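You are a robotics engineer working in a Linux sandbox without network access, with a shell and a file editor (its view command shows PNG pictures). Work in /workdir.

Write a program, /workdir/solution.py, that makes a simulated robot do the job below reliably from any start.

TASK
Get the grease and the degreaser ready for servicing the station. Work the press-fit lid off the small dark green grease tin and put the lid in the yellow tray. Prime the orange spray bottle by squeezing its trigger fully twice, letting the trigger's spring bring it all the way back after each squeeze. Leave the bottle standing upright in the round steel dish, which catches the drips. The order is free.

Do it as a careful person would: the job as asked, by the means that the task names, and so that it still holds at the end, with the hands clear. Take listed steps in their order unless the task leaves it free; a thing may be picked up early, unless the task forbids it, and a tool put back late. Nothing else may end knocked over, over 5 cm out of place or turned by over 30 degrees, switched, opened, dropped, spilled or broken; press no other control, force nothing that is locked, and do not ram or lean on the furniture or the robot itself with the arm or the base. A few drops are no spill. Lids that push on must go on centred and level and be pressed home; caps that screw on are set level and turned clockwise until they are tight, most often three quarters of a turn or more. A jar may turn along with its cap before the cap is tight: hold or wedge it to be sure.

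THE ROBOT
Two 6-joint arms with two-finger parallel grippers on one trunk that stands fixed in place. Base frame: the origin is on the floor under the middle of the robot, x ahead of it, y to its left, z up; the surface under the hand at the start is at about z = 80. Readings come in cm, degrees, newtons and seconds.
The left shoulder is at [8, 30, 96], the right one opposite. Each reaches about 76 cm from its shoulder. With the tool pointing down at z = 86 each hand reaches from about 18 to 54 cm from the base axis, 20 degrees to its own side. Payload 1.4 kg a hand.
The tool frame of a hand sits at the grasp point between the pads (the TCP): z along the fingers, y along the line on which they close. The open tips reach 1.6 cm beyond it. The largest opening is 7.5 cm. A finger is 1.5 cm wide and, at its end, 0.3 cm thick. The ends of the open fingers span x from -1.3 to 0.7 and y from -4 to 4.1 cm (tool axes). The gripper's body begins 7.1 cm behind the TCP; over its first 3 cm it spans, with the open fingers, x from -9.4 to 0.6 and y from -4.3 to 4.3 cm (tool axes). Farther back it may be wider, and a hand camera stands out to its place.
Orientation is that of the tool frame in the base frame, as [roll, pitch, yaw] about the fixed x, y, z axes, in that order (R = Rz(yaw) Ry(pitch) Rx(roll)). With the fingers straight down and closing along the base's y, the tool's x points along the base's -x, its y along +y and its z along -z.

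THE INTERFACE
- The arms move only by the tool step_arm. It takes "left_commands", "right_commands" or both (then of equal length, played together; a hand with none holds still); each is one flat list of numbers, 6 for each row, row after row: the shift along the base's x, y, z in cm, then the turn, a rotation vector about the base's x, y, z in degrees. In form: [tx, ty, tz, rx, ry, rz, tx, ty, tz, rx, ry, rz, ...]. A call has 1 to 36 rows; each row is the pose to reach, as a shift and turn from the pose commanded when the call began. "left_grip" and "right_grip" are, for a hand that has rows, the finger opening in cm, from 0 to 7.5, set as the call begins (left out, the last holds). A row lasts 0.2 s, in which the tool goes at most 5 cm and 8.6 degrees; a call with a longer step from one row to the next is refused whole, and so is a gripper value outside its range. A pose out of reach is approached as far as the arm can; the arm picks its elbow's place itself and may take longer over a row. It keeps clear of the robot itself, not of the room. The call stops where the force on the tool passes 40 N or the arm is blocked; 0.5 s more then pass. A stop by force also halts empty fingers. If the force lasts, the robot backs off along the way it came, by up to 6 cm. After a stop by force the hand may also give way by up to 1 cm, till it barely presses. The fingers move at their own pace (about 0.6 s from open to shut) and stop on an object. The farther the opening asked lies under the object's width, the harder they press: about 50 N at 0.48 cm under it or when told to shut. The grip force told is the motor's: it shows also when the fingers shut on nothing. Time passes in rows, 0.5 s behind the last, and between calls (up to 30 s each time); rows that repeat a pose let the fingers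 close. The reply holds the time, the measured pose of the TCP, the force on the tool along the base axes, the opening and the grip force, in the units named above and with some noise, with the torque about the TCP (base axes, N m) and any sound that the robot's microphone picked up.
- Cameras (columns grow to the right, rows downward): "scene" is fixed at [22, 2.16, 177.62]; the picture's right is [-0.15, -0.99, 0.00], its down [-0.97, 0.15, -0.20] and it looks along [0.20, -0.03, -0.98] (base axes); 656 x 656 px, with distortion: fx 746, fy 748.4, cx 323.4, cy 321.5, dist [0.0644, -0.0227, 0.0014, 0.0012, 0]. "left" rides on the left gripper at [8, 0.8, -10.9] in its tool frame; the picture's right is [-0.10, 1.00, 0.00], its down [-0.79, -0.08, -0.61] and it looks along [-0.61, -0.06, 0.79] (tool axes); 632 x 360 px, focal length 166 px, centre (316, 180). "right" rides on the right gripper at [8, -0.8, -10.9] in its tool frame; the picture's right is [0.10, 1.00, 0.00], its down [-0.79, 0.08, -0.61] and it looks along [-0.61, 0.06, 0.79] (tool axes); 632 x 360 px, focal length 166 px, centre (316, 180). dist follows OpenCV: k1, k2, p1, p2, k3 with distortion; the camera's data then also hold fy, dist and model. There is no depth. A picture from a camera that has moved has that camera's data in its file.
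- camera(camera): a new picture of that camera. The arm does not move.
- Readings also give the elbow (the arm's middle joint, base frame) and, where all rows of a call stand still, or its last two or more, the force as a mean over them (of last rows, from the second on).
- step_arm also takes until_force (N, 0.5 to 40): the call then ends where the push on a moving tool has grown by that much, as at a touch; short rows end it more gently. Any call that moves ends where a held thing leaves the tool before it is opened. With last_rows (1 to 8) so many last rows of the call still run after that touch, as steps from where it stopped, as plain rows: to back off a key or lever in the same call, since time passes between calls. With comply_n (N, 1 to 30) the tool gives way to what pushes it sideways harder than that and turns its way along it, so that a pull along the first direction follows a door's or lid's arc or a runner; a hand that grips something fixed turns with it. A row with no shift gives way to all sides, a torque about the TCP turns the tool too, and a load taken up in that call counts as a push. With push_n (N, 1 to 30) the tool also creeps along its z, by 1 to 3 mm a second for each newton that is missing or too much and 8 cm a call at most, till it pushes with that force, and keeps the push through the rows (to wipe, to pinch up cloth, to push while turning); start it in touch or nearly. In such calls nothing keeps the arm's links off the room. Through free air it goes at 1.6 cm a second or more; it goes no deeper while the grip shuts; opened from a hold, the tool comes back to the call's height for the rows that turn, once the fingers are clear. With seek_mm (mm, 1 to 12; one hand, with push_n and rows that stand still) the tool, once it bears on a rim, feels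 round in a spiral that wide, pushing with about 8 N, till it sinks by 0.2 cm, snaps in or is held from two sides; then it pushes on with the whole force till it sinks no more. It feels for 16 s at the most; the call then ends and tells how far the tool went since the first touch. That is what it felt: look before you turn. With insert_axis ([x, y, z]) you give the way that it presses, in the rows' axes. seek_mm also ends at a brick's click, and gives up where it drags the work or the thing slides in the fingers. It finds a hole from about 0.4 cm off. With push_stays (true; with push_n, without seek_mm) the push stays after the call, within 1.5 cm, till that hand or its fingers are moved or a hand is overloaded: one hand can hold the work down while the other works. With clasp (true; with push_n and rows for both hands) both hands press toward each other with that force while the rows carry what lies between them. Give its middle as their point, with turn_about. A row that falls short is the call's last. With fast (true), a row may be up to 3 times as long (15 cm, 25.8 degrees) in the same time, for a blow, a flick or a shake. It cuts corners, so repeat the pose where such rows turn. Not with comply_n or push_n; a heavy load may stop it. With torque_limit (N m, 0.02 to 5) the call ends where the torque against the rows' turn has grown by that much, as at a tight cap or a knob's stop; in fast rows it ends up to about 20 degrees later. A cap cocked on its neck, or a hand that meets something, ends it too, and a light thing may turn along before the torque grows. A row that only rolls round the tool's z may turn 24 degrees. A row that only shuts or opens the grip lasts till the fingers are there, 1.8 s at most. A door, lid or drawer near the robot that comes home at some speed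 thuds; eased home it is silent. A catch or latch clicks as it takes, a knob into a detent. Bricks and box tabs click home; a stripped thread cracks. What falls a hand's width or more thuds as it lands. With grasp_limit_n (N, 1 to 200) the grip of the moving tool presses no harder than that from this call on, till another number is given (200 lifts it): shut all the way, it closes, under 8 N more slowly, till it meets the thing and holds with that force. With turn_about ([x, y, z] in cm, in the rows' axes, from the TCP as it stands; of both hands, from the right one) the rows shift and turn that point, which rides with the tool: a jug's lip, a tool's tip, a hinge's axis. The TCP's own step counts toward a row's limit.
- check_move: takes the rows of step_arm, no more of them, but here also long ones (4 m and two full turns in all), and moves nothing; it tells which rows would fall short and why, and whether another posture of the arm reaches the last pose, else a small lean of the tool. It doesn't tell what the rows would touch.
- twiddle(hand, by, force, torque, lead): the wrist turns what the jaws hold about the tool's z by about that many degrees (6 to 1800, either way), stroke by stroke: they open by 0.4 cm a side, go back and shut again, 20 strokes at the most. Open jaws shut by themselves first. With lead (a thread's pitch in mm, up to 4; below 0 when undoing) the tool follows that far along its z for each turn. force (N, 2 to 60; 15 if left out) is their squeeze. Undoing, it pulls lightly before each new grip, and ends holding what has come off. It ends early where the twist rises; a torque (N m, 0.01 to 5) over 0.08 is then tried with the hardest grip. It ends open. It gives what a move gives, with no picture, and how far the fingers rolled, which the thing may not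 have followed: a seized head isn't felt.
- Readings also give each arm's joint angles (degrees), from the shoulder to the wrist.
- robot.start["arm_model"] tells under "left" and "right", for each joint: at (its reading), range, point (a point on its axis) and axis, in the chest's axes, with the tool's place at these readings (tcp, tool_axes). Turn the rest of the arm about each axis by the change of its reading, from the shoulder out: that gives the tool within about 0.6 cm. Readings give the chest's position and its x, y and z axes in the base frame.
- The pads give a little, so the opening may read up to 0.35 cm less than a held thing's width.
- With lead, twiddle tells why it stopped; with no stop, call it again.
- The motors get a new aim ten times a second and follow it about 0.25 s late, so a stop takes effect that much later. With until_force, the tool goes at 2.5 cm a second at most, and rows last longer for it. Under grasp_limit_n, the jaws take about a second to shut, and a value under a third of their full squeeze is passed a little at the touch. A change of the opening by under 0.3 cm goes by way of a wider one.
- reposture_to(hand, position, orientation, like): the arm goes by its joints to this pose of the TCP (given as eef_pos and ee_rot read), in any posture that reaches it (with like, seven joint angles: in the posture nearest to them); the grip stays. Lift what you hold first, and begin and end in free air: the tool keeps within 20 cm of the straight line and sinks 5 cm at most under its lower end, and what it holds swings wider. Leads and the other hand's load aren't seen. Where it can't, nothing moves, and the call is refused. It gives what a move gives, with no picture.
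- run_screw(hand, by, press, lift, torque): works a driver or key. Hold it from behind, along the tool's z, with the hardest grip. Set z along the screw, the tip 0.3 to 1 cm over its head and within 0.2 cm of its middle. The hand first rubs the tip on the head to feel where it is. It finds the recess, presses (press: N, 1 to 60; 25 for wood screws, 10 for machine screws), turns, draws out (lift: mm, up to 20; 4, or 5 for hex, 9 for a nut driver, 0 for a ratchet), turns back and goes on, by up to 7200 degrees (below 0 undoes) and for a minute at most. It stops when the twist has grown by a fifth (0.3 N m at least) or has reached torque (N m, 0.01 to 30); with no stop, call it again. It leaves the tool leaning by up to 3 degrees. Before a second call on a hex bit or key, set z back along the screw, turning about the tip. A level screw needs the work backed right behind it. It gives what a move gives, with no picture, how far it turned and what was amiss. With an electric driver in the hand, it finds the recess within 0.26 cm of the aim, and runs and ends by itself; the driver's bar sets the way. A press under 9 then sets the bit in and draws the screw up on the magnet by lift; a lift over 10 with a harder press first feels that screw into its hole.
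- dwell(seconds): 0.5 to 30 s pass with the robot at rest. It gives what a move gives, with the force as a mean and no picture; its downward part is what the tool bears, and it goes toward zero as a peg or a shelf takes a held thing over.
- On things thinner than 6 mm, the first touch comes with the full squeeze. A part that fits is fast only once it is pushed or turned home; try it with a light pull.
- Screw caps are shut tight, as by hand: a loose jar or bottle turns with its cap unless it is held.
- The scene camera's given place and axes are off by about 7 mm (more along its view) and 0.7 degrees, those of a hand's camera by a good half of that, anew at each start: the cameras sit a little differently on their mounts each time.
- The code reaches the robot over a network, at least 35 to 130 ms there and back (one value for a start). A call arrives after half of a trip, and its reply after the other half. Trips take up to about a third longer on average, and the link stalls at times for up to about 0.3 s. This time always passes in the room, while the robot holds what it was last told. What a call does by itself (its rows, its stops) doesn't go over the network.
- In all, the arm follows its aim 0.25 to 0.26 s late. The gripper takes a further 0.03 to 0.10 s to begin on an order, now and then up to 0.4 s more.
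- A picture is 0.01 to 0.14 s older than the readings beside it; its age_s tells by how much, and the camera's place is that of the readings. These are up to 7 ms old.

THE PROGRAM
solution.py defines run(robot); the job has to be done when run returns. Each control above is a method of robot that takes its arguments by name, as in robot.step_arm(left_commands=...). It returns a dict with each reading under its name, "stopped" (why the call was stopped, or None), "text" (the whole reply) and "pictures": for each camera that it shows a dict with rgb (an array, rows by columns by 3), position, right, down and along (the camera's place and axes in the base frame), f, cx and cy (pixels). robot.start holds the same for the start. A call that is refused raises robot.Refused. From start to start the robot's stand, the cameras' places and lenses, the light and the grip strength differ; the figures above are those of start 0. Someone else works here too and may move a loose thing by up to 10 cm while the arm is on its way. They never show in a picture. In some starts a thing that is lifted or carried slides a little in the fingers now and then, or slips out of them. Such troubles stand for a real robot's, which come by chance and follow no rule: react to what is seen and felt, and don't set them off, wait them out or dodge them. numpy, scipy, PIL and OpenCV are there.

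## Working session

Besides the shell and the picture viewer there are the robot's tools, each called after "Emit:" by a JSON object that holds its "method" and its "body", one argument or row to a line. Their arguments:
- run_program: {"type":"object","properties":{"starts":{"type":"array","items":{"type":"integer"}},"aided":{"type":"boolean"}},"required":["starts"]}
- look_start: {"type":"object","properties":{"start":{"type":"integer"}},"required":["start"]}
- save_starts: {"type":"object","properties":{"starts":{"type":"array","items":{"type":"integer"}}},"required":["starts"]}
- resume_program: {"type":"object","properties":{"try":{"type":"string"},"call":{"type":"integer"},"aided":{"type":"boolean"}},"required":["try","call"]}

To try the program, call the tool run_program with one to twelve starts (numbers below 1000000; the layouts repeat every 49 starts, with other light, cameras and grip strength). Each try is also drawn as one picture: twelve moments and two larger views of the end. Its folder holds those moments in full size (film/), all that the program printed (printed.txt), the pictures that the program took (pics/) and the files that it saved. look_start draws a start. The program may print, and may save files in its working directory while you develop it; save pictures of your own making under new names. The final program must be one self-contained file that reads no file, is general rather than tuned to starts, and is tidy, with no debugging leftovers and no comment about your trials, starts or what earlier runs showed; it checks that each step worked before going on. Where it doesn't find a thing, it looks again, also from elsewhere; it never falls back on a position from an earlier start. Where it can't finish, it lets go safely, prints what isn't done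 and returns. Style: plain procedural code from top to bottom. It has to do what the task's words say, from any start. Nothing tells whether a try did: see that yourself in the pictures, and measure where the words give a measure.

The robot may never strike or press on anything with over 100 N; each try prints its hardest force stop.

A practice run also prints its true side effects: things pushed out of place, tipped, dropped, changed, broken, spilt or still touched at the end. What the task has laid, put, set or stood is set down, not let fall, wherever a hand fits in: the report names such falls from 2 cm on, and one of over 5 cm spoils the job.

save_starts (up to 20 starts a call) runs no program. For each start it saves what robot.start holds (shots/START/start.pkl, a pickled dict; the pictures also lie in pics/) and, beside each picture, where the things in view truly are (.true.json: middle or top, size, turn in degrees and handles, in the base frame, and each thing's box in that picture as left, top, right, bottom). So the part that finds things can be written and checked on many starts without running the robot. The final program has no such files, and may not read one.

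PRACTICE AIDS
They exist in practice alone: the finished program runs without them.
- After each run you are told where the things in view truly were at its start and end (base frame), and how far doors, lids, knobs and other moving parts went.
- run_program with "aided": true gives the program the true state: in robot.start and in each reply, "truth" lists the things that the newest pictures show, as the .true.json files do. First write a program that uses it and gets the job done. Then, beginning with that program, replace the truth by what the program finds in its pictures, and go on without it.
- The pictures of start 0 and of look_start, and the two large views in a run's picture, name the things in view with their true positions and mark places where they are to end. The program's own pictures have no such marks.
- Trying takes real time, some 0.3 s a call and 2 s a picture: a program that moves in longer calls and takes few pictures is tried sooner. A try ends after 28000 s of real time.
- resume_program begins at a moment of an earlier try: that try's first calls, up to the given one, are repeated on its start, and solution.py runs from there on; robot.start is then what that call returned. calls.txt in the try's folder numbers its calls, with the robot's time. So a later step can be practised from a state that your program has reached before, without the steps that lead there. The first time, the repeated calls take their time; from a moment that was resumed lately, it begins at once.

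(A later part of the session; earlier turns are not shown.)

```bash
cd /workdir; ls; ls dev runs; cat dev/a_vision.py
```

```text
dev
m0.png
m1.png
pics
runs
shots
solution.py
start0
summ.py
z.png
z2.png
dev:
a_vision.py
a_vision_v1.py
b_arm.py
b_arm_v1.py
c_main.py
c_main_v1.py
ds.txt
e1.py
e2.py
e3.py
e4.py
e5.py
e6.py
e7.py
fing.py
fits.py
kin.py
lib0.py
mk.py
models.py
ref.pkl
ref_new.pkl
scene.py
t_bot.py
t_clear.py
t_fit.py
t_fit2.py
t_h.py
t_off.py
t_reach.py
t_tin.py
t_tin2.py
t_v.py
ut.py
v1.py
vis.py
zoom.py

runs:
003_start0
004_start0
005_start0
006_start0
007_start0
008_start0
009_start0
010_start0
011_start0
"""Prime the spray bottle in the steel dish, and put the grease tin's lid in the yellow tray.

The scene camera finds things roughly. Each hand then closes in by its own camera, fitting a model of
the thing to the picture. Lengths are in cm and angles in degrees; a pose is a place and a 3 x 3 turn.
"""
import cv2
import numpy as np
from scipy.optimize import least_squares
from scipy.spatial.transform import Rotation

BENCH = 80.0
UP = np.array([0.0, 0.0, 1.0])


# Shapes

def turn(vector):
    return Rotation.from_rotvec(np.asarray(vector, float), degrees=True).as_matrix()


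def ring(z, radius, other=None, squareness=2.0):
    angle = np.linspace(0, 2 * np.pi, 32, endpoint=False)
    c, s = np.cos(angle), np.sin(angle)
    size = (np.abs(c) ** squareness + np.abs(s) ** squareness) ** (-1 / squareness)
    return np.c_[radius * c * size, (other or radius) * s * size, np.full(32, z)]


def solid(*rings):
    return np.vstack([ring(*sizes) for sizes in rings])


def slab(profile, half_width):
    return np.array([[x, y, z] for x, z in profile for y in (-half_width, half_width)], float)


def grid(half, step):
    axes = [np.arange(-int(size / step), int(size / step) + 1) * step for size in half]
    return np.stack(np.meshgrid(*axes, indexing="ij"), -1).reshape(-1, len(half))


# Each model is a list of convex parts, with its origin under its middle. The bottle sprays along its x.
BOTTLE = [solid((0.1, 3.8, 2.25, 2.55), (0.6, 4.11, 2.6, 2.55), (7.8, 4.11, 2.6, 2.55),
                (8.65, 3.88, 2.35, 2.55), (14.0, 1.31)),
          solid((13.8, 1.31), (16.6, 1.31)),
          solid((16.4, 1.6), (18.25, 1.6)),
          solid((18.0, 0.95), (20.0, 0.95)),
          slab([(4.4, 20.77), (5.75, 20.77), (5.75, 22.16), (4.4, 22.16)], 0.75),
          slab([(3.2, 20.3), (3.9, 20.3), (4.65, 17.45), (3.95, 17.45)], 0.55),
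          slab([(4.65, 17.45), (3.95, 17.45), (3.73, 15.55), (4.33, 15.55)], 0.55)]
WHITE_HEAD = [slab([(-1.5, 19.8), (1.3, 19.8), (4.4, 20.5), (4.4, 22.5), (-1.5, 22.5)], 1.2),
              slab([(-1.5, 19.8), (-1.5, 22.5), (-2.8, 22), (-3.9, 19.2), (-3.2, 18.9)], 1.2)]
LID_SEAT = 4.3
LID = [solid((0, 2.35), (0.9, 2.35))]
OPEN_TIN = [solid((0, 2.25), (5, 2.25))]
TIN = OPEN_TIN + [LID[0] + LID_SEAT * UP]
TRAY = [slab([(-5.6, 0), (5.6, 0), (5.6, 1.2), (-5.6, 1.2)], 5.6)]
TRAY_FLOOR, DISH_FLOOR, DISH_RIM = 0.2, 1.4, 4.2


# Pictures

def project(cam, points):
    rel = np.asarray(points, float) - cam["position"]
    depth = np.maximum(rel @ cam["along"], 0.5)
    x, y = rel @ cam["right"] / depth, rel @ cam["down"] / depth
    if "dist" in cam:
        k1, k2, p1, p2, k3 = cam["dist"]
        r2 = np.minimum(x * x + y * y, 1.0)
        gain = 1 + r2 * (k1 + r2 * (k2 + r2 * k3))
        x, y = (x * gain + 2 * p1 * x * y + p2 * (r2 + 2 * x * x),
                y * gain + 2 * p2 * x * y + p1 * (r2 + 2 * y * y))
    return np.stack([x * cam["f"] + cam["cx"] - 0.5, y * cam.get("fy", cam["f"]) + cam["cy"] - 0.5], -1)


def on_level(cam, pixel, z):
    """The point at height z that a pixel shows."""
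    point = np.array([45.0, 0.0, z])
    for _ in range(8):
        at = project(cam, point + np.array([[0, 0, 0], [1, 0, 0], [0, 1, 0]]))
        point[:2] += np.clip(np.linalg.lstsq((at[1:] - at[0]).T, pixel - at[0], rcond=None)[0], -25, 25)
    return point


def sample(image, pixels):
    return cv2.remap(image, pixels[..., 0].astype("f4"), pixels[..., 1].astype("f4"), cv2.INTER_LINEAR)


def blur(image, sigma):
    return cv2.GaussianBlur(image.astype("f4"), (0, 0), sigma)


def colour_mask(cam, name):
    rgb = blur(cam["rgb"], 0.7)
    grey = rgb[::4, ::4].reshape(-1, 3)
    grey = grey[(grey.min(1) > 0.7 * grey.max(1)) & (grey.max(1) < 245) & (grey.max(1) > 40)]
    rgb /= np.median(grey / grey.mean(1, keepdims=True), axis=0)
    hue, saturation, value = cv2.split(cv2.cvtColor(rgb / 255, cv2.COLOR_RGB2HSV))
    if name == "orange":
        return (hue > 10) & (hue < 41) & (saturation > (0.2 if "dist" in cam else 0.4)) & (value > 0.2)
    if name == "yellow":
        return (hue > 41) & (hue < 65) & (saturation > 0.4) & (value > 0.2)
    return (hue > 80) & (hue < 165) & (saturation * value > 0.018) & (saturation > 0.06)


def fine_detail(cam):
    """The picture's lightness without soft shadows."""
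    grey = np.log(cam["rgb"].mean(2) + 20)
    return blur(grey - blur(grey, 3), 0.6)


def edge_field(image):
    """The direction across the edges as the cosine and sine of twice its angle, faded where they are weak."""
    gx, gy = cv2.Sobel(image, -1, 1, 0) / 8, cv2.Sobel(image, -1, 0, 1) / 8
    xx, yy, xy = (blur(product, 0.8) for product in (gx * gx, gy * gy, gx * gy))
    return np.dstack([xx - yy, 2 * xy]) / (xx + yy + 0.02 ** 2)[..., None]


def mask_edges(cam, mask, pixels, normals, reach):
    """Distance along each normal to the nearest place where the mask ends (NaN where it does not)."""
    steps = np.arange(-reach - 2, reach + 2.01, 0.5)
    inside = sample(mask.astype("f4"), pixels[:, None] + steps[:, None] * normals[:, None]) > 0.5
    ends = inside[:, 3:-5] & inside[:, 1:-7] & ~inside[:, 4:-4] & ~inside[:, 7:-1]
    middles = steps[3:-5] + 0.25
    fine = middles[np.argmin(np.where(ends, np.abs(middles), 99), 1), None] + np.arange(-2.25, 2.3, 0.5)
    colours = sample(cam["rgb"].astype("f4"), pixels[:, None] + fine[..., None] * normals[:, None])
    change = np.linalg.norm(np.diff(colours, axis=1), axis=2) ** 2 + 1e-6
    return np.where(ends.any(1), (change * (fine[:, 1:] - 0.25)).sum(1) / change.sum(1), np.nan)


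def dark_edges(light, pixels, normals, reach):
    """Distance along each normal to a sharp edge nearby, by preference from dark to light (NaN if none)."""
    steps = np.arange(-reach - 1, reach + 1.01, 0.5)
    track, beside = pixels[:, None] + steps[:, None] * normals[:, None], normals[:, None, ::-1] * [1, -1]
    colours = sum(sample(light, track + offset * beside) for offset in (-1.5, 0, 1.5)) / 3
    rise = colours[:, 2:] - colours[:, :-2]
    change = np.linalg.norm(rise, axis=2) * np.where(rise.sum(2) > 0, 1, 0.3)
    before, at, after, steps = change[:, :-2], change[:, 1:-1], change[:, 2:], steps[2:-2]
    worth = ((at >= before) & (at > after) & (at > 0.05)) * np.sqrt(at) * np.exp(-(steps / reach) ** 2)
    best = np.arange(len(pixels)), worth.argmax(1)
    fine = 0.25 * (after - before)[best] / np.maximum((2 * at - before - after)[best], 1e-6)
    return np.where(worth[best] > 0, steps[best[1]] + fine, np.nan)


def hull_of(cam, points):
    return cv2.convexHull(project(cam, points).astype("f4"))[:, 0]


def depth_inside(hull, pixels):
    """How far each pixel lies inside a convex outline (below zero outside)."""
    edge = np.roll(hull, -1, 0) - hull
    inward = np.c_[-edge[:, 1], edge[:, 0]] / (np.linalg.norm(edge, axis=1, keepdims=True) + 1e-9)
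    return ((pixels[:, None] - hull) * inward).sum(2).min(1)


def outline(cam, parts, place, rot, covers=()):
    """Model points on the outline of the parts that no cover hides, their pixels and outward normals."""
    hulls = [hull_of(cam, part @ rot.T + place) for part in parts]
    covers = [hull_of(cam, cover) for cover in covers]
    height, width = cam["rgb"].shape[:2]
    found = []
    for k, part in enumerate(parts):
        pixels = project(cam, part @ rot.T + place)
        order = cv2.convexHull(pixels.astype("f4"), returnPoints=False)[:, 0]
        after = np.roll(order, -1)
        edge = pixels[after] - pixels[order]
        length = np.linalg.norm(edge, axis=1) + 1e-9
        way = np.r_[0, np.cumsum(length)]
        marks = np.linspace(0, way[-1], int(np.clip(way[-1] / 2, 8, 2000)), endpoint=False)
        side = np.searchsorted(way, marks, "right") - 1
        share = ((marks - way[side]) / length[side])[:, None]
        points = part[order[side]] * (1 - share) + part[after[side]] * share
        normals = np.c_[edge[side, 1], -edge[side, 0]] / length[side, None]
        rows = np.c_[points, project(cam, points @ rot.T + place), normals]
        rows = rows[(rows[:, 3:5] > 3).all(1) & (rows[:, 3:5] < [width - 4, height - 4]).all(1)]
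        rows = rows[::1 + len(rows) // 130]
        for hull in hulls[:k] + hulls[k + 1:]:
            rows = rows[depth_inside(hull, rows[:, 3:5] + 0.7 * rows[:, 5:]) < 0]
        for hull in covers:
            rows = rows[depth_inside(hull, rows[:, 3:5]) < -2]
        found.append(rows)
    found = np.vstack(found)
    return found[:, :3], found[:, 3:5], found[:, 5:]


def can_outline(cam, parts, place, rot, covers):
    """The outline of a cylinder, and the near rim of the end that is in view."""
    points, pixels, normals = outline(cam, parts, place, rot, covers)
    eye = (cam["position"] - place) @ rot[:, 2]
    hull = hull_of(cam, np.vstack(parts) @ rot.T + place)
    for end, outward in ((parts[0][:32], -1), (parts[-1][-32:], 1)):
        if outward * (eye - end[0, 2]) > 0:
            rim, at, out = outline(cam, [end], place, rot, covers)
            near = depth_inside(hull, at) > 1.5
            points, pixels, normals = np.r_[points, rim[near]], np.r_[pixels, at[near]], np.r_[normals, -out[near]]
    return points, pixels, normals


def spread_along(cam, trace, place, rot):
    """Points spread along a traced outline in the base frame, their normals, and the pixels to a cm there."""
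    points, _, normals = trace(place, rot)
    if len(points) == 0:
        points, normals = np.zeros((1, 3)), np.zeros((1, 2))
    pick = np.linspace(0, len(points) - 1, 90).astype(int)
    points = points[pick] @ rot.T + place
    return points, normals[pick], cam["f"] / max((points.mean(0) - cam["position"]) @ cam["along"], 5)


def search(cam, mask, trace, place, rot, half, step):
    """Try a grid of shifts; gives the score and the place where the outline best parts mask from background."""
    points, normals, scale = spread_along(cam, trace, place, rot)
    out = 0.5 * normals @ np.array([cam["right"], cam["down"]])
    soft, shifts = blur(mask, 0.35 * step * scale), grid(half, step)[:, None]
    drop = sample(soft, project(cam, points - out + shifts)) - sample(soft, project(cam, points + out + shifts))
    return drop.mean(1).max(), place + shifts[drop.mean(1).argmax(), 0]


def fit_outline(cam, trace, measure, place, rot, middle, lean, reaches, first_turn):
    """Shift a model and turn it about its middle till it lies on the edges; gives the share that fits and its pose."""
    def moved(change):
        turned = turn(change[3:]) @ rot
        return place + change[:3] + middle * (rot - turned)[:, 2], turned

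    def misfit(change, points, normals, edges, soft):
        at, turned = moved(change)
        gaps = ((project(cam, points @ turned.T + at) - edges) * normals).sum(1)
        return np.r_[soft * np.sign(gaps) * np.sqrt(np.log1p((gaps / soft) ** 2)),
                     change[:3] / 2, 1.5 * change[3:] / lean]

    change = np.r_[0, 0, 0, first_turn].astype(float)
    for reach in reaches:
        points, pixels, normals = trace(*moved(change))
        offsets = measure(pixels, normals, reach) if len(points) else np.zeros(0)
        hit = np.isfinite(offsets)
        if hit.sum() < 12:
            return 0.0, place, rot
        edges = pixels + normals * offsets[:, None]
        result = least_squares(misfit, change, x_scale=[1, 1, 1, 5, 5, 5], max_nfev=15,
                               args=(points[hit], normals[hit], edges[hit], reach / 4))
        change = result.x
    return np.exp(-(result.fun[:-6] / 0.7) ** 2).sum() / len(hit), *moved(change)


def fit_coloured(cam, colour, parts, place, rot, half, covers, own=(), yaws=(0,)):
    """Fit a model to a patch of colour near its expected pose; own parts of another colour hide it."""
    mask = colour_mask(cam, colour)

    def trace(at, turned):
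        return outline(cam, parts, at, turned, covers + [part @ turned.T + at for part in own])

    def measure(pixels, normals, reach):
        return mask_edges(cam, mask, pixels, normals, reach)

    _, place = search(cam, mask, trace, place, rot, half, 0.5)
    middle, fits = np.vstack(parts)[:, 2].mean(), []
    for yaw in yaws:
        fit = 0.0, place, rot @ turn(yaw * UP)
        for _ in range(3):
            fit = fit_outline(cam, trace, measure, *fit[1:], middle, 5, (12, 8, 5, 3, 2), np.zeros(3))
        fits.append(fit)
    return max(fits, key=lambda fit: fit[0])


def fit_can(cam, parts, place, rot, half, lean, covers, own=()):
    """Fit the tin or its lid by edges, because the glossy faces lose their colour when seen at a slant."""
    light = np.log(blur(cam["rgb"], 0.6) + 20)
    likeness = 0.5 * colour_mask(cam, "green") - light[..., 1] / 0.7
    field = edge_field(fine_detail(cam))

    def trace(at, turned):
        return can_outline(cam, parts, at, turned, covers + [part @ turned.T + at for part in own])

    def measure(pixels, normals, reach):
        return dark_edges(light, pixels, normals, reach)

    def likely_places(near, size, step, count):
        points, normals, scale = spread_along(cam, trace, near, rot)
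        shifts = grid([size] * 3, step)
        at, out = project(cam, points + shifts[:, None]), 0.6 * step * scale * normals
        doubled = np.c_[normals[:, 0] ** 2 - normals[:, 1] ** 2, 2 * normals.prod(1)]
        soft = blur(likeness, 0.3 * step * scale)
        score = ((sample(blur(field, 0.3 * step * scale), at) * doubled).sum(2)
                 + 0.5 * np.clip(sample(soft, at - out) - sample(soft, at + out), -0.3, 1)).mean(1)
        for _ in range(count):
            yield near + shifts[score.argmax()]
            score[np.abs(at - at[score.argmax()]).mean((1, 2)) < 0.4 * scale] = -9

    fits = [fit_outline(cam, trace, measure, fine, rot, parts[0][:, 2].mean(), lean, (5, 3, 2, 2), way * cam["right"])
            for rough in likely_places(place, half, 0.5, 3) for fine in likely_places(rough, 0.75, 0.25, 1)
            for way in (0, -1.4 * lean, 1.4 * lean)]
    return max(fits, key=lambda fit: fit[0])


def find_coloured(cam, colour, parts, yaws, own=()):
    """All patches of a colour that look like the model standing on the bench, as (score, place, yaw)."""
    mask = cv2.morphologyEx(colour_mask(cam, colour).astype("u1"), cv2.MORPH_CLOSE, np.ones((5, 5), "u1"))

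    def trace(at, turned):
        return outline(cam, parts, at, turned, [part @ turned.T + at for part in own])

    def best_of(place, angles, half, step):
        return max((search(cam, mask, trace, place, turn(yaw * UP), (half, half, 0), step) + (yaw,) for yaw in angles),
                   key=lambda find: find[0])

    finds = []
    _, _, stats, middles = cv2.connectedComponentsWithStats(mask)
    for area, middle in zip(stats[1:, 4], middles[1:]):
        place = on_level(cam, middle, BENCH + parts[0][:, 2].mean())
        place[2] = BENCH
        size = cv2.contourArea(hull_of(cam, parts[0] + place))
        if 0.3 * size < area < 2.5 * size and 25 < place[0] < 75 and abs(place[1]) < 48:
            _, place, yaw = best_of(place, yaws, 3, 0.6)
            finds.append(best_of(place, [yaw] if len(yaws) == 1 else yaw + np.arange(-10, 11, 2), 0.8, 0.2))
    return finds


def find_dish(cam, near, within):
    """The place whose rim and floor circles run best along the picture's edges, as (score, place, yaw)."""
    x, y = np.meshgrid(20 + np.arange(256) / 4, -56 + np.arange(448) / 4, indexing="ij")
    down, across = np.mgrid[-34:35, -34:35] / 4
    radius, angle = np.hypot(down, across), 2 * np.arctan2(down, across)
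    fine, score = fine_detail(cam), 0
    for height, size in ((DISH_RIM, 7.4), (0.2, 6.2)):
        field = edge_field(sample(fine, project(cam, np.dstack([x, y, np.full_like(x, BENCH + height)]))))
        band = np.exp(-((radius - size) / 0.2) ** 2)
        for part, wave in zip(cv2.split(field), (np.cos(angle), np.sin(angle))):
            score += cv2.filter2D(part, -1, band * wave / band.sum()) / 2
    score *= np.hypot(x - near[0], y - near[1]) < within
    best = np.unravel_index(score.argmax(), score.shape)
    return score[best], np.array([x[best], y[best], BENCH]), 0.0
```

```bash
cd /workdir; cat dev/b_arm.py
```

```text
# Arms and hand cameras

import pickle #DBG
np.set_printoptions(precision=2,suppress=True,linewidth=200) #DBG
LOG=[] #DBG
def show(h,tag=''): #DBG
    r=now; print(f"{tag:10s}",h[0],'t',r['time_s'],'p',r[h+'_eef_pos'],'F',r[h+'_force'],'w',r[h+'_gripper_width'],r[h+'_grip_force'],'q',np.round(np.array(r[h+'_joint angles'])[[0,1,3,4,5,6]]).astype(int).tolist(),r['stopped'] or '',[l for l in r['text'].split('\n') if not l.startswith(('left_','right_','chest','time_s')) and 'joints allow' not in l] or '') #DBG
def truth(name): #DBG
    for x in now.get('truth') or []: #DBG
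        if x['name']==name: return [x.get(k) for k in('centre','yaw','tilt','now') if k in x] #DBG
    return '' #DBG
now = {}      # the latest readings
aims = {}     # each hand's commanded pose
mounts = {}   # each hand camera's place and axes in its tool frame
cargo = {}    # the name of the thing that each hand holds
hold = {}     # that thing's pose in the tool frame


class Trouble(Exception):
    """A step did not work."""


def pose(hand):
    return (np.array(now[hand + "_eef_pos"], float),
            Rotation.from_euler("xyz", now[hand + "_ee_rot"], degrees=True).as_matrix())


def opening(hand):
    return now[hand + "_gripper_width"]


def grips(hand):
    return opening(hand) > 0.5 and now[hand + "_grip_force"] > 10


def facing(heading, tilt):
    """Tool axes with the fingers swung up from straight down by tilt, towards heading, closing level."""
    return turn([0, 0, heading]) @ turn([0, -tilt, 0]) @ np.diag([-1.0, 1.0, -1.0])


def spin_between(old, new):
    return Rotation.from_matrix(new @ old.T).as_rotvec(degrees=True)


def shift(robot, hand, by, spin=(0, 0, 0), pace=3.5, rest=0, width=None, **options):
    """Shift and turn the commanded pose at pace cm a row, then stand still for rest rows."""
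    count = max(np.linalg.norm(by) / pace, np.linalg.norm(spin) / min(7, 3 * pace))
    count = int(np.clip(np.ceil(count), 1, 36 - rest))
    rows = np.minimum(np.arange(1, count + rest + 1) / count, 1)[:, None] * np.r_[by, spin]
    options[hand + "_commands"] = rows.ravel().tolist()
    if width is not None:
        options[hand + "_grip"] = float(width)
    now.update(robot.step_arm(**options))
    if 'reach' in now['text'] or 'heard' in now['text'] or now['stopped']: show(hand,'note') #DBG
    if now["stopped"]:
        aims[hand] = pose(hand)
        raise Trouble(f"the {hand} arm was stopped: {now['stopped']}")
    aims[hand] = aims[hand][0] + by, turn(spin) @ aims[hand][1]


def move(robot, hand, place, rot, **options):
    here, turned = pose(hand)
    shift(robot, hand, place - here, spin_between(turned, rot), **options)


def settle(robot, hand, place, rot, within=0.15, **options):
    """Move, then make up for what friction and sag have left."""
    for _ in range(4):
        move(robot, hand, place, rot, **options)
        if np.linalg.norm(pose(hand)[0] - place) < within:
            break
    if np.linalg.norm(pose(hand)[0] - place) > within+.3: print('   settle',hand,pose(hand)[0]-place,spin_between(pose(hand)[1],rot)) #DBG


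def lag(hand):
    """How far the commanded pose lies from the measured one, as a shift and a turn."""
    place, rot = pose(hand)
    return np.r_[aims[hand][0] - place, spin_between(rot, aims[hand][1])]


def grip(robot, hand, width, **options):
    shift(robot, hand, np.zeros(3), width=width, **options)


def withdraw(robot, hand, by):
    """Draw the fingers straight back, at first in short corrected steps so that the wrist does not lag."""
    place, rot = pose(hand)
    for back in (0.6, 1.3, 2.1, 3, 4, by):
        move(robot, hand, place - back * rot[:, 2], rot, pace=2)


def note_hold(hand, thing, place, rot):
    here, turned = pose(hand)
    cargo[hand], hold[hand] = thing, (turned.T @ (place - here), turned.T @ rot)


def carried(hand):
    """The pose of the thing in a hand."""
    here, turned = pose(hand)
    return here + turned @ hold[hand][0], turned @ hold[hand][1]


def pose_for(hand, place, rot):
    """The pose of the tool that brings the thing in a hand to this pose."""
    turned = rot @ hold[hand][1].T
    return place - turned @ hold[hand][0], turned


def release(robot, hand, *widths):
    cargo.pop(hand, None)
    for width in widths:
        grip(robot, hand, width)


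def blades(hand):
    """The two fingers as convex bodies in the base frame."""
    place, rot = pose(hand)
    corners = np.array([[0.6, 0, 1.6], [-0.7, 0, 1.6], [0.6, 0.25, 1.6], [0.6, 0, -6.5], [0.6, 2.6, -5],
                        [-7, 0, -6.5], [-7, 2.6, -6.5]]) + [0, opening(hand) / 2, 0]
    return [corners * [1, side, 1] @ rot.T + place for side in (-1, 1)]


def finger_edges(width):
    """Points on the fingers' outline in the tool frame, with the directions along it and out of it."""
    lines = [((0.6, 0.32, 1.2), (0.6, 0.70, -0.92), 10, 1), ((0.6, 0.80, -1.25), (0.6, 2.21, -4.6), 14, 1),
             ((-0.84, 0.03, 1.41), (-2.1, 0.01, -0.3), 7, -1), ((-2.44, 0.03, -0.7), (-4.14, 0.13, -2.7), 7, -1)]
    rows = []
    for side in (-1, 1):
        for first, last, count, way in lines:
            first, last = (np.array([x, side * (width / 2 + y), z]) for x, y, z in (first, last))
            rows += [[point, last - first, [0, side * way, 0]] for point in np.linspace(first, last, count)]
        rows += [[[0.6, side * (width / 2 + y), 1.6], [0, 1, 0], [0, 0, 1]] for y in (0.06, 0.1, 0.14)]
    return np.array(rows).transpose(1, 0, 2)


def calibrate(hand, picture):
    """Find from the fingers' outline where the hand's camera sits on its mount; tells whether that worked."""
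    place, rot = pose(hand)
    cam = dict(picture, position=rot.T @ (picture["position"] - place),
               **{axis: rot.T @ picture[axis] for axis in ("right", "down", "along")})
    value = blur(cam["rgb"], 0.7).max(2)
    dark = value < 1.5 * np.median(value[280:320, 270:360]) + 12
    points, along, out = finger_edges(opening(hand))
    pixels = project(cam, points)
    normals = (project(cam, points + 0.01 * along) - pixels)[:, ::-1] * [1, -1]
    outward = np.sign((normals * (project(cam, points + 0.1 * out) - pixels)).sum(1))
    normals *= (outward / np.linalg.norm(normals, axis=1))[:, None]
    shifts = grid((1.4, 1.4, 1.4), 0.15)
    tried, soft = project(cam, points + shifts[:, None]), blur(dark, 1)
    error = shifts[(sample(soft, tried - 2 * normals) - sample(soft, tried + 2 * normals)).mean(1).argmax()]
    for reach in (3, 2):
        pixels = project(cam, points + error)
        offsets = mask_edges(cam, dark, pixels, normals, reach)
        hit, edges = np.isfinite(offsets), pixels + normals * offsets[:, None]
        error = least_squares(lambda e: np.r_[((project(cam, points + e) - edges) * normals).sum(1)[hit], e / 2],
                              error, loss="cauchy", f_scale=0.5).x
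    mounts[hand] = dict(cam, position=cam["position"] - error)
    print('calib',hand,error,'%.2f'%hit.mean()) #DBG
    return hit.mean() > 0.7


def look(robot, name):
    reply = robot.camera(camera=name)
    cam = reply["pictures"][name]
    if 'truth' in reply: now['truth']=reply['truth'] #DBG
    if name != "scene":
        (place, rot), mount = pose(name), mounts[name]
        cam = dict(cam, position=place + rot @ mount["position"],
                   **{axis: rot @ mount[axis] for axis in ("right", "down", "along")})
    LOG.append((name,{k:v for k,v in cam.items() if k!='rgb'},{k:v for k,v in now.items() if k not in('pictures','arm_model')},cam['rgb'])) #DBG
    return cam
```

```bash
cd /workdir; cat dev/c_main.py; cat dev/mk.py; cat dev/e7.py
```

```text
# Finding things

SHOULDER = {"left": np.array([6.0, 30.0, 0.0]), "right": np.array([6.0, -30.0, 0.0])}
PARK = {"left": ([31, 34, 99], facing(0, 25)), "right": ([33, -34, 100], facing(0, 80))}
LOOKOUT = {"left": ([30, 14, 104], facing(-15, 10)), "right": ([27, -18, 106], facing(10, 10))}
CANS = {"tin": TIN, "open tin": OPEN_TIN, "lid": LID}
known = {"squeezes": 0}   # what has been done, and where the things in the hands are to be put down


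def bearing(hand, place):
    return np.degrees(np.arctan2(*(place - SHOULDER[hand])[1::-1]))


def distance(hand, place):
    return np.linalg.norm((place - SHOULDER[hand])[:2])


def park(robot, hand):
    place, rot = pose(hand)
    if np.linalg.norm(place - PARK[hand][0]) > 4:
        if hand == "right" and place[1] > -28:
            move(robot, hand, [min(place[0], 33), place[1] - 3, max(place[2], 99)], rot)
        move(robot, hand, *PARK[hand])


def find(cam, thing, near=(45, 0), within=99):
    """The pose of a thing on the bench, or None."""
    if thing == "bottle":
        finds, least = find_coloured(cam, "orange", BOTTLE, range(0, 360, 15), WHITE_HEAD), 0.55
    elif thing == "tray":
        finds, least = find_coloured(cam, "yellow", TRAY, range(-45, 45, 15)), 0.3
    elif thing == "dish":
        finds, least = [find_dish(cam, near, within)], 0.25
    else:
        finds, least = find_coloured(cam, "green", CANS[thing], [0]), 0.75
    print(f'find#{len(LOG)-1}',thing,*['%.2f %s %s'%f for f in finds],truth({'bottle':'degreaser bottle','tin':'grease tin','open tin':'grease tin','lid':'grease tin lid','tray':'reject tray','dish':'steel parts dish'}[thing])) #DBG
    finds = [found for found in finds if found[0] > least and np.linalg.norm(found[1][:2] - near[:2]) < within]
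    if not finds:
        return None
    _, place, yaw = max(finds, key=lambda found: found[0])
    return place, turn(yaw * UP)


def survey(robot, thing, near=(45, 0), within=99):
    """Find a thing with the scene camera; failing that, look again past parked arms, then with their cameras."""
    found = find(look(robot, "scene"), thing, near, within)
    if found is None and not cargo:
        for hand in PARK:
            park(robot, hand)
        found = find(look(robot, "scene"), thing, near, within)
        for hand in LOOKOUT:
            if found is None:
                settle(robot, hand, *LOOKOUT[hand], within=1)
                found = find(look(robot, hand), thing, near, within)
                park(robot, hand)
    if found is None:
        raise Trouble(f"the {thing} was not found")
    return found


def see(robot, hand, thing, place, rot, half=1.5, lean=2, needed=True):
    """A thing's pose by a hand's camera, within half of the expected one, which stands if none is needed."""
    cam, least = look(robot, hand), 0.45
    if thing == "bottle":
        fit = fit_coloured(cam, "orange", BOTTLE, place, rot, [half] * 3, blades(hand), WHITE_HEAD, (0, -12, 12))
    elif thing == "tray":
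        fit = fit_coloured(cam, "yellow", TRAY, place, rot, (half, half, 2), blades(hand), (), (0, -25, 25))
    else:
        other = [(blade - carried(name)[0]) @ carried(name)[1]
                 for name in cargo if name != hand and cargo[name] == thing for blade in blades(name)]
        fit, least = fit_can(cam, CANS[thing], place, rot, half, lean, blades(hand), other), 0.6
    p,r=pose(hand); s_,p_,r_=fit; LOG[-1][1]['fit']=({'bottle':BOTTLE,'tray':TRAY,**CANS}[thing],p_,r_) #DBG
    print(f'see#{len(LOG)-1} t',now['time_s'],hand[0],thing,p_,r_[:2,2]*57,'%.0f'%np.degrees(np.arctan2(r_[1,0],r_[0,0])),'| %.2f'%s_,'d %.1f'%np.linalg.norm(p_-place),'tip',r_.T@(p+1.6*r[:,2]-p_),'w',opening(hand),*[truth(n) for n in {'bottle':['degreaser bottle','degreaser bottle trigger'],'tin':['grease tin'],'open tin':['grease tin'],'lid':['grease tin lid'],'tray':['reject tray']}[thing]]) #DBG
    if fit[0] >= least:
        return fit[1:]
    if needed:
        raise Trouble(f"the {hand} camera did not find the {thing} where it was expected")
    return place, rot


def check_hold(robot, hand):
    """Look at the thing in a hand and note its hold anew; gives how far it has slid."""
    if not grips(hand):
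        raise Trouble(f"the {cargo[hand]} slipped out of the {hand} hand")
    expected = carried(hand)
    place, rot = see(robot, hand, cargo[hand], *expected, half=2, lean=4, needed=False)
    note_hold(hand, cargo[hand], place, rot)
    return np.linalg.norm(place - expected[0])


def carry(robot, hand, place, rot, within=0.4, pace=1.5):
    """Bring the thing in a hand to a pose, making up for slides."""
    for _ in range(3):
        settle(robot, hand, *pose_for(hand, place, rot), within=within, pace=pace)
        if check_hold(robot, hand) < 0.6:
            break


# The bottle

# A grasp on the bottle: how far to the nozzle's side, how high, and the tips how far past its middle.
COLLAR = 0.0, 15.5, 1.15
TRIGGER = 1.5, 15.1, 0.85


def bottle_grasp(place, rot, grasp, back):
    along, height, depth = grasp
    way = rot[:, 1] * np.sign(rot[:, 1] @ (place - SHOULDER["right"]))
    return (place + along * rot[:, 0] + height * rot[:, 2] - (1.6 - depth + back) * way,
            np.c_[-rot[:, 2], np.cross(rot[:, 2], way), way])


def reach_bottle(robot, spot, rot, grasp, width):
    """Bring the open fingers round the bottle's neck in stages, checking by camera at each.

    Gives the bottle's place as the scene camera last saw it, and its pose as the right hand sees it.
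    """
    for _ in range(3):
        move(robot, "right", *bottle_grasp(spot, rot, grasp, 11), width=width)
        before, (spot, rot) = spot, survey(robot, "bottle")
        if np.linalg.norm(spot - before) < 1:
            break
    place, rot = see(robot, "right", "bottle", spot, rot, half=4)
    for back, within in ((4, 0.8), (2.4, 0.3), (1.1, 0.3), (0, 0.3)):
        if back > 2:
            tool = bottle_grasp(place, rot, grasp, back)[1]
        for _ in range(4):
            settle(robot, "right", bottle_grasp(place, rot, grasp, back)[0], tool, pace=0.6 + back / 2)
            place, rot = see(robot, "right", "bottle", place, rot)
            miss = (bottle_grasp(place, rot, grasp, back)[0] - pose("right")[0]) @ tool
            if np.linalg.norm(miss * [0.8, 1, 0.5]) < within:
                break
    return spot, place, rot


def centre_on_bottle(robot, place, rot, grasp):
    """Shift the open fingers sideways till neither of them touches the bottle."""
    for _ in range(4):
        place, rot = see(robot, "right", "bottle", place, rot, needed=False)
        here, tool = pose("right")
        miss = (bottle_grasp(place, rot, grasp, 0)[0] - here) @ tool[:, 1]
        if abs(miss) < 0.25:
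            break
        shift(robot, "right", miss * tool[:, 1], pace=0.4)
    return place, rot


def set_bottle_down(robot):
    """Lower the bottle, hand its weight over before the fingers open, and draw back."""
    goal, rot = known["bottle"]
    carry(robot, "right", np.r_[goal[:2], carried("right")[0][2]], rot, within=0.6)
    carry(robot, "right", goal + UP, rot, within=0.3, pace=0.8)
    load = lag("right") - known["empty lag"]
    shift(robot, "right", (goal - carried("right")[0]) * UP - load[:3], -load[3:], pace=0.5)
    place, rot = carried("right")
    release(robot, "right", *(opening("right") + np.array([0.35, 0.85, 1.45])))
    centre_on_bottle(robot, place, rot, COLLAR)
    withdraw(robot, "right", 10)


def stand_bottle_in_dish(robot):
    dish, _ = survey(robot, "dish")
    spot, rot = survey(robot, "bottle")
    if np.linalg.norm(spot - dish) < 3.5:
        return True
    spot, place, rot = reach_bottle(robot, spot, rot, COLLAR, 4.7)
    grip(robot, "right", 0, grasp_limit_n=40, rest=5)
    show('right','grip') #DBG
    if not 2.3 < opening("right") < 3.7:
        raise Trouble("the fingers missed the bottle's collar")
    note_hold("right", "bottle", place, rot)
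    check_hold(robot, "right")
    known["bottle"] = place, rot = carried("right")
    known["empty lag"] = lag("right")
    for height in (1.5, 3):
        move(robot, "right", *pose_for("right", place + height * UP, rot), pace=1)
    carry(robot, "right", place + 6.5 * UP, rot, within=0.5, pace=1)
    dish, _ = survey(robot, "dish", dish, 13)
    for _ in range(3):
        goal = place + dish - spot
        carry(robot, "right", goal + 6.5 * UP, rot, within=0.5)
        before, (dish, _) = dish, survey(robot, "dish", dish, 13)
        if np.linalg.norm(dish - before) < 1.2:
            break
    known["bottle"] = goal + DISH_FLOOR * UP, rot
    set_bottle_down(robot)
    park(robot, "right")
    return False


def prime_bottle(robot):
    if known["squeezes"] >= 2:
        return True
    _, place, rot = reach_bottle(robot, *survey(robot, "bottle"), TRIGGER, 7.5)
    while known["squeezes"] < 2:
        grip(robot, "right", 6.7)
        shift(robot, "right", -0.5 * rot[:, 0], pace=0.1, rest=3, width=0, grasp_limit_n=30)
        show('right','squeeze') #DBG
        full = "click" in now["text"] or 4.5 < opening("right") < 5.1
        known["squeezes"] += full
        see(robot, "right", "bottle", place, rot, needed=False) #DBG
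        for width in (5.7, 6.2, 6.8, 7.5):
            shift(robot, "right", 0.2 * rot[:, 0], width=width)
        place, rot = centre_on_bottle(robot, place, rot, TRIGGER)
        if not full:
            raise Trouble("the trigger did not go all the way in")
    withdraw(robot, "right", 10)
    park(robot, "right")
    return False


# The tin

# A grasp on the tin or the lid: heading and tilt in its frame, the tips' height, and how far they pass its axis.
BY_THE_TOP = 0, 25, 3.95, 0
BY_THE_BODY = 90, 97, 1.4, 0.7


def can_grasp(place, rot, grasp, back=0):
    heading, tilt, height, depth = grasp
    tool = rot @ facing(heading, tilt)
    return place + height * rot[:, 2] - (1.6 - depth + back) * tool[:, 2], tool


def take_can(robot, hand, thing, place, rot, grasp, width, needed=True):
    """Close in on the tin or the lid in stages, checking by camera at each, and grip it."""
    settle(robot, hand, *can_grasp(place, rot, grasp, 7.5), within=1, width=width)
    place, rot = see(robot, hand, thing, place, rot, half=3.5, lean=5, needed=needed)
    for back, within in ((4.5, 0.6), (2, 0.35), (0, 0.3)):
        for _ in range(4):
            settle(robot, hand, *can_grasp(place, rot, grasp, back), pace=1)
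            place, rot = see(robot, hand, thing, place, rot, half=1, needed=needed)
            if np.linalg.norm(can_grasp(place, rot, grasp, back)[0] - pose(hand)[0]) < within:
                break
    grip(robot, hand, 0, grasp_limit_n=40, rest=5)
    show(hand,'grip') #DBG
    if not 4.0 < opening(hand) < 4.9:
        raise Trouble(f"the {hand} fingers missed the {thing}")
    note_hold(hand, thing, *see(robot, hand, thing, place, rot, half=1, needed=False))


def tilt_to_reach(place):
    return np.clip(25 + 2.5 * (distance("left", place) - 56), 25, 50)


def pick_up(robot, thing, spot, height):
    """Lift the tin or the lid off the bench with the left hand; gives the pose that it had."""
    rot = turn(bearing("left", spot) * UP)
    take_can(robot, "left", thing, spot, rot, (0, tilt_to_reach(spot), height, 0), 7.5)
    place, rot = carried("left")
    move(robot, "left", *pose_for("left", place + 3 * UP, rot), pace=1)
    return place, rot


def meeting_pose(home, dish):
    """A pose near the tin's home that both arms reach, leaning so that the right camera clears the bench."""
    def cost(place):
        excess = [distance("left", place) - 52, distance("right", place) - 64, 27 - (place - dish)[1]]
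        return np.linalg.norm(place - home) + 5 * np.maximum(excess, 0).sum()

    place = min(home + grid((14, 14, 0), 1), key=cost)
    rot = turn((bearing("right", place) + 8) * UP) @ turn([0, 30, 0]) @ turn(-90 * UP) @ turn([0, -14, 0])
    return place + 6.8 * UP, rot


def tin_for_left():
    """The pose of the tin in the right hand, as the left arm's readings would have it."""
    place, rot = carried("right")
    return place + known["arm offset"][0], known["arm offset"][1] @ rot


def pull_lid_off(robot):
    """With the body in the right hand, draw the lid off along the tin's axis with the left."""
    check_hold(robot, "left")
    (place, rot), (there, turned) = carried("left"), carried("right")
    known["arm offset"] = place - there, rot @ turned.T
    tips = (pose("left")[0] + 1.6 * pose("left")[1][:, 2] - place) @ rot
    if np.linalg.norm(tips - BY_THE_TOP[2] * UP) > 0.7:
        release(robot, "left", 6.3)
        withdraw(robot, "left", 6)
        take_can(robot, "left", "tin", *tin_for_left(), BY_THE_TOP, 6.5)
    for hand in cargo:
        grip(robot, hand, 0, grasp_limit_n=200)
    for _ in range(9):
        shift(robot, "left", 1.5 * carried("left")[1][:, 2], pace=0.5)
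        gap = (carried("left")[0] - tin_for_left()[0]) @ rot[:, 2]
        show('left','pull'); show('right'); print('   gap %.2f'%gap,now['left_ee_rot'],now['right_ee_rot']) #DBG
        if not (grips("left") and grips("right")):
            raise Trouble("the tin slipped out of a hand during the pull")
        if "pop" in now["text"] or gap > 3.5:
            cargo.update(left="lid", right="open tin")
        if gap > 3.5:
            return
    raise Trouble("the lid did not come off")


def lay_lid_down(robot, needed=True):
    """Lower the lid into the tray till the fingertips are at its floor, and leave it there."""
    tray, rot = known["tray"]
    tool = facing(bearing("left", tray), tilt_to_reach(tray))
    move(robot, "left", tray + 10 * UP, tool, pace=2)
    for height, half in ((7, 12), (3.5, 2), (TRAY_FLOOR + 0.4, 1.5)):
        known["tray"] = tray, rot = see(robot, "left", "tray", tray, rot, half, needed=needed)
        settle(robot, "left", tray + height * UP - 1.6 * tool[:, 2], tool, within=0.1 + height / 10, pace=1)
    if not grips("left"):
        raise Trouble("the lid slipped out of the left hand")
    show('left','lid down'); look(robot,'left'); print(truth('grease tin lid')) #DBG
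    release(robot, "left", 5.9)
    for rise in (4, 10):
        move(robot, "left", pose("left")[0] + rise * UP, tool, pace=rise / 3)


def put_tin_back(robot):
    """Pass the tin to the left hand, which alone can get down to the bench with it, and stand it where it was."""
    if "left" not in cargo:
        take_can(robot, "left", cargo["right"], *tin_for_left(), BY_THE_TOP, 6.8, needed=False)
    if "right" in cargo:
        release(robot, "right", 5.2, 7.5)
        withdraw(robot, "right", 9)
        park(robot, "right")
    home, rot = known["tin"]
    carry(robot, "left", home + 2.5 * UP, rot)
    settle(robot, "left", *pose_for("left", home - 0.1 * UP, rot), within=0.3, pace=0.5)
    show('left','tin down'); look(robot,'left'); print(truth('grease tin')) #DBG
    release(robot, "left", 5.4, 7)
    withdraw(robot, "left", 8)
    park(robot, "left")


def open_tin(robot):
    if "tin" in known: return True #DBG
    known["tray"] = survey(robot, "tray")
    dish, _ = survey(robot, "dish")
    known["tin"] = pick_up(robot, "tin", survey(robot, "tin")[0], BY_THE_TOP[2])
    carry(robot, "left", *meeting_pose(known["tin"][0], dish))
    move(robot, "right", [30, -14, 98], facing(45, 70))
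    take_can(robot, "right", "tin", *carried("left"), BY_THE_BODY, 7.5)
    look(robot,'scene') #DBG
    pull_lid_off(robot)
    look(robot,'scene') #DBG
    lay_lid_down(robot)
    check_hold(robot, "right")
    put_tin_back(robot)
    look(robot,'scene') #DBG
    return False


def put_lid_in_tray(robot):
    return True


# The job

def let_go(robot):
    pass


def run(robot):
    now.update(robot.start)
    for hand in ("left", "right"):
        aims[hand] = pose(hand)
        calibrate(hand, robot.start["pictures"][hand])
    try:
        move(robot, "left", *PARK["left"])
        move(robot, "right", [33, -34, 99], facing(0, 15))
        move(robot, "right", *PARK["right"])
        stand_bottle_in_dish(robot)
        stand_bottle_in_dish(robot)
        prime_bottle(robot)
        open_tin(robot)
    except Trouble as why:
        print("Not done:", why)
        look(robot,'scene') #DBG
    finally: pickle.dump(LOG,open('log.pkl','wb')) #DBG
# usage: mk.py run logindex body.py  -> solution.py for resume_program, with that run's camera mounts and the fit of that picture
import sys; from ut import *
L=load(sys.argv[1]); ms={}
for n,c,r,_ in L:
    if n!='scene' and n not in ms:
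        p,R=pose(r,n); ms[n]=dict({k:c[k] for k in('f','cx','cy')},position=(R.T@(c['position']-p)).tolist(),**{a:(R.T@c[a]).tolist() for a in('right','down','along')})
_,place,rot=L[int(sys.argv[2])][1]['fit']
src=''.join(open(f).read() for f in('a_vision.py','b_arm.py','c_main.py'))
src+=f'''
def run(robot):
    now.update(robot.start)
    for h in ('left','right'): aims[h]=pose(h)
    for h,m in {ms}.items(): mounts[h]={{k:np.array(v) if type(v) is list else v for k,v in m.items()}}
    try: body(robot,np.array({place.tolist()}),np.array({rot.tolist()}))
    except Trouble as why: print('TROUBLE',why)
    finally: pickle.dump(LOG,open('log.pkl','wb'))
'''+open(sys.argv[3]).read()
open('../solution.py','w').write(src)

def body(robot,place,rot):
    park(robot,'right')
    open_tin(robot)
```

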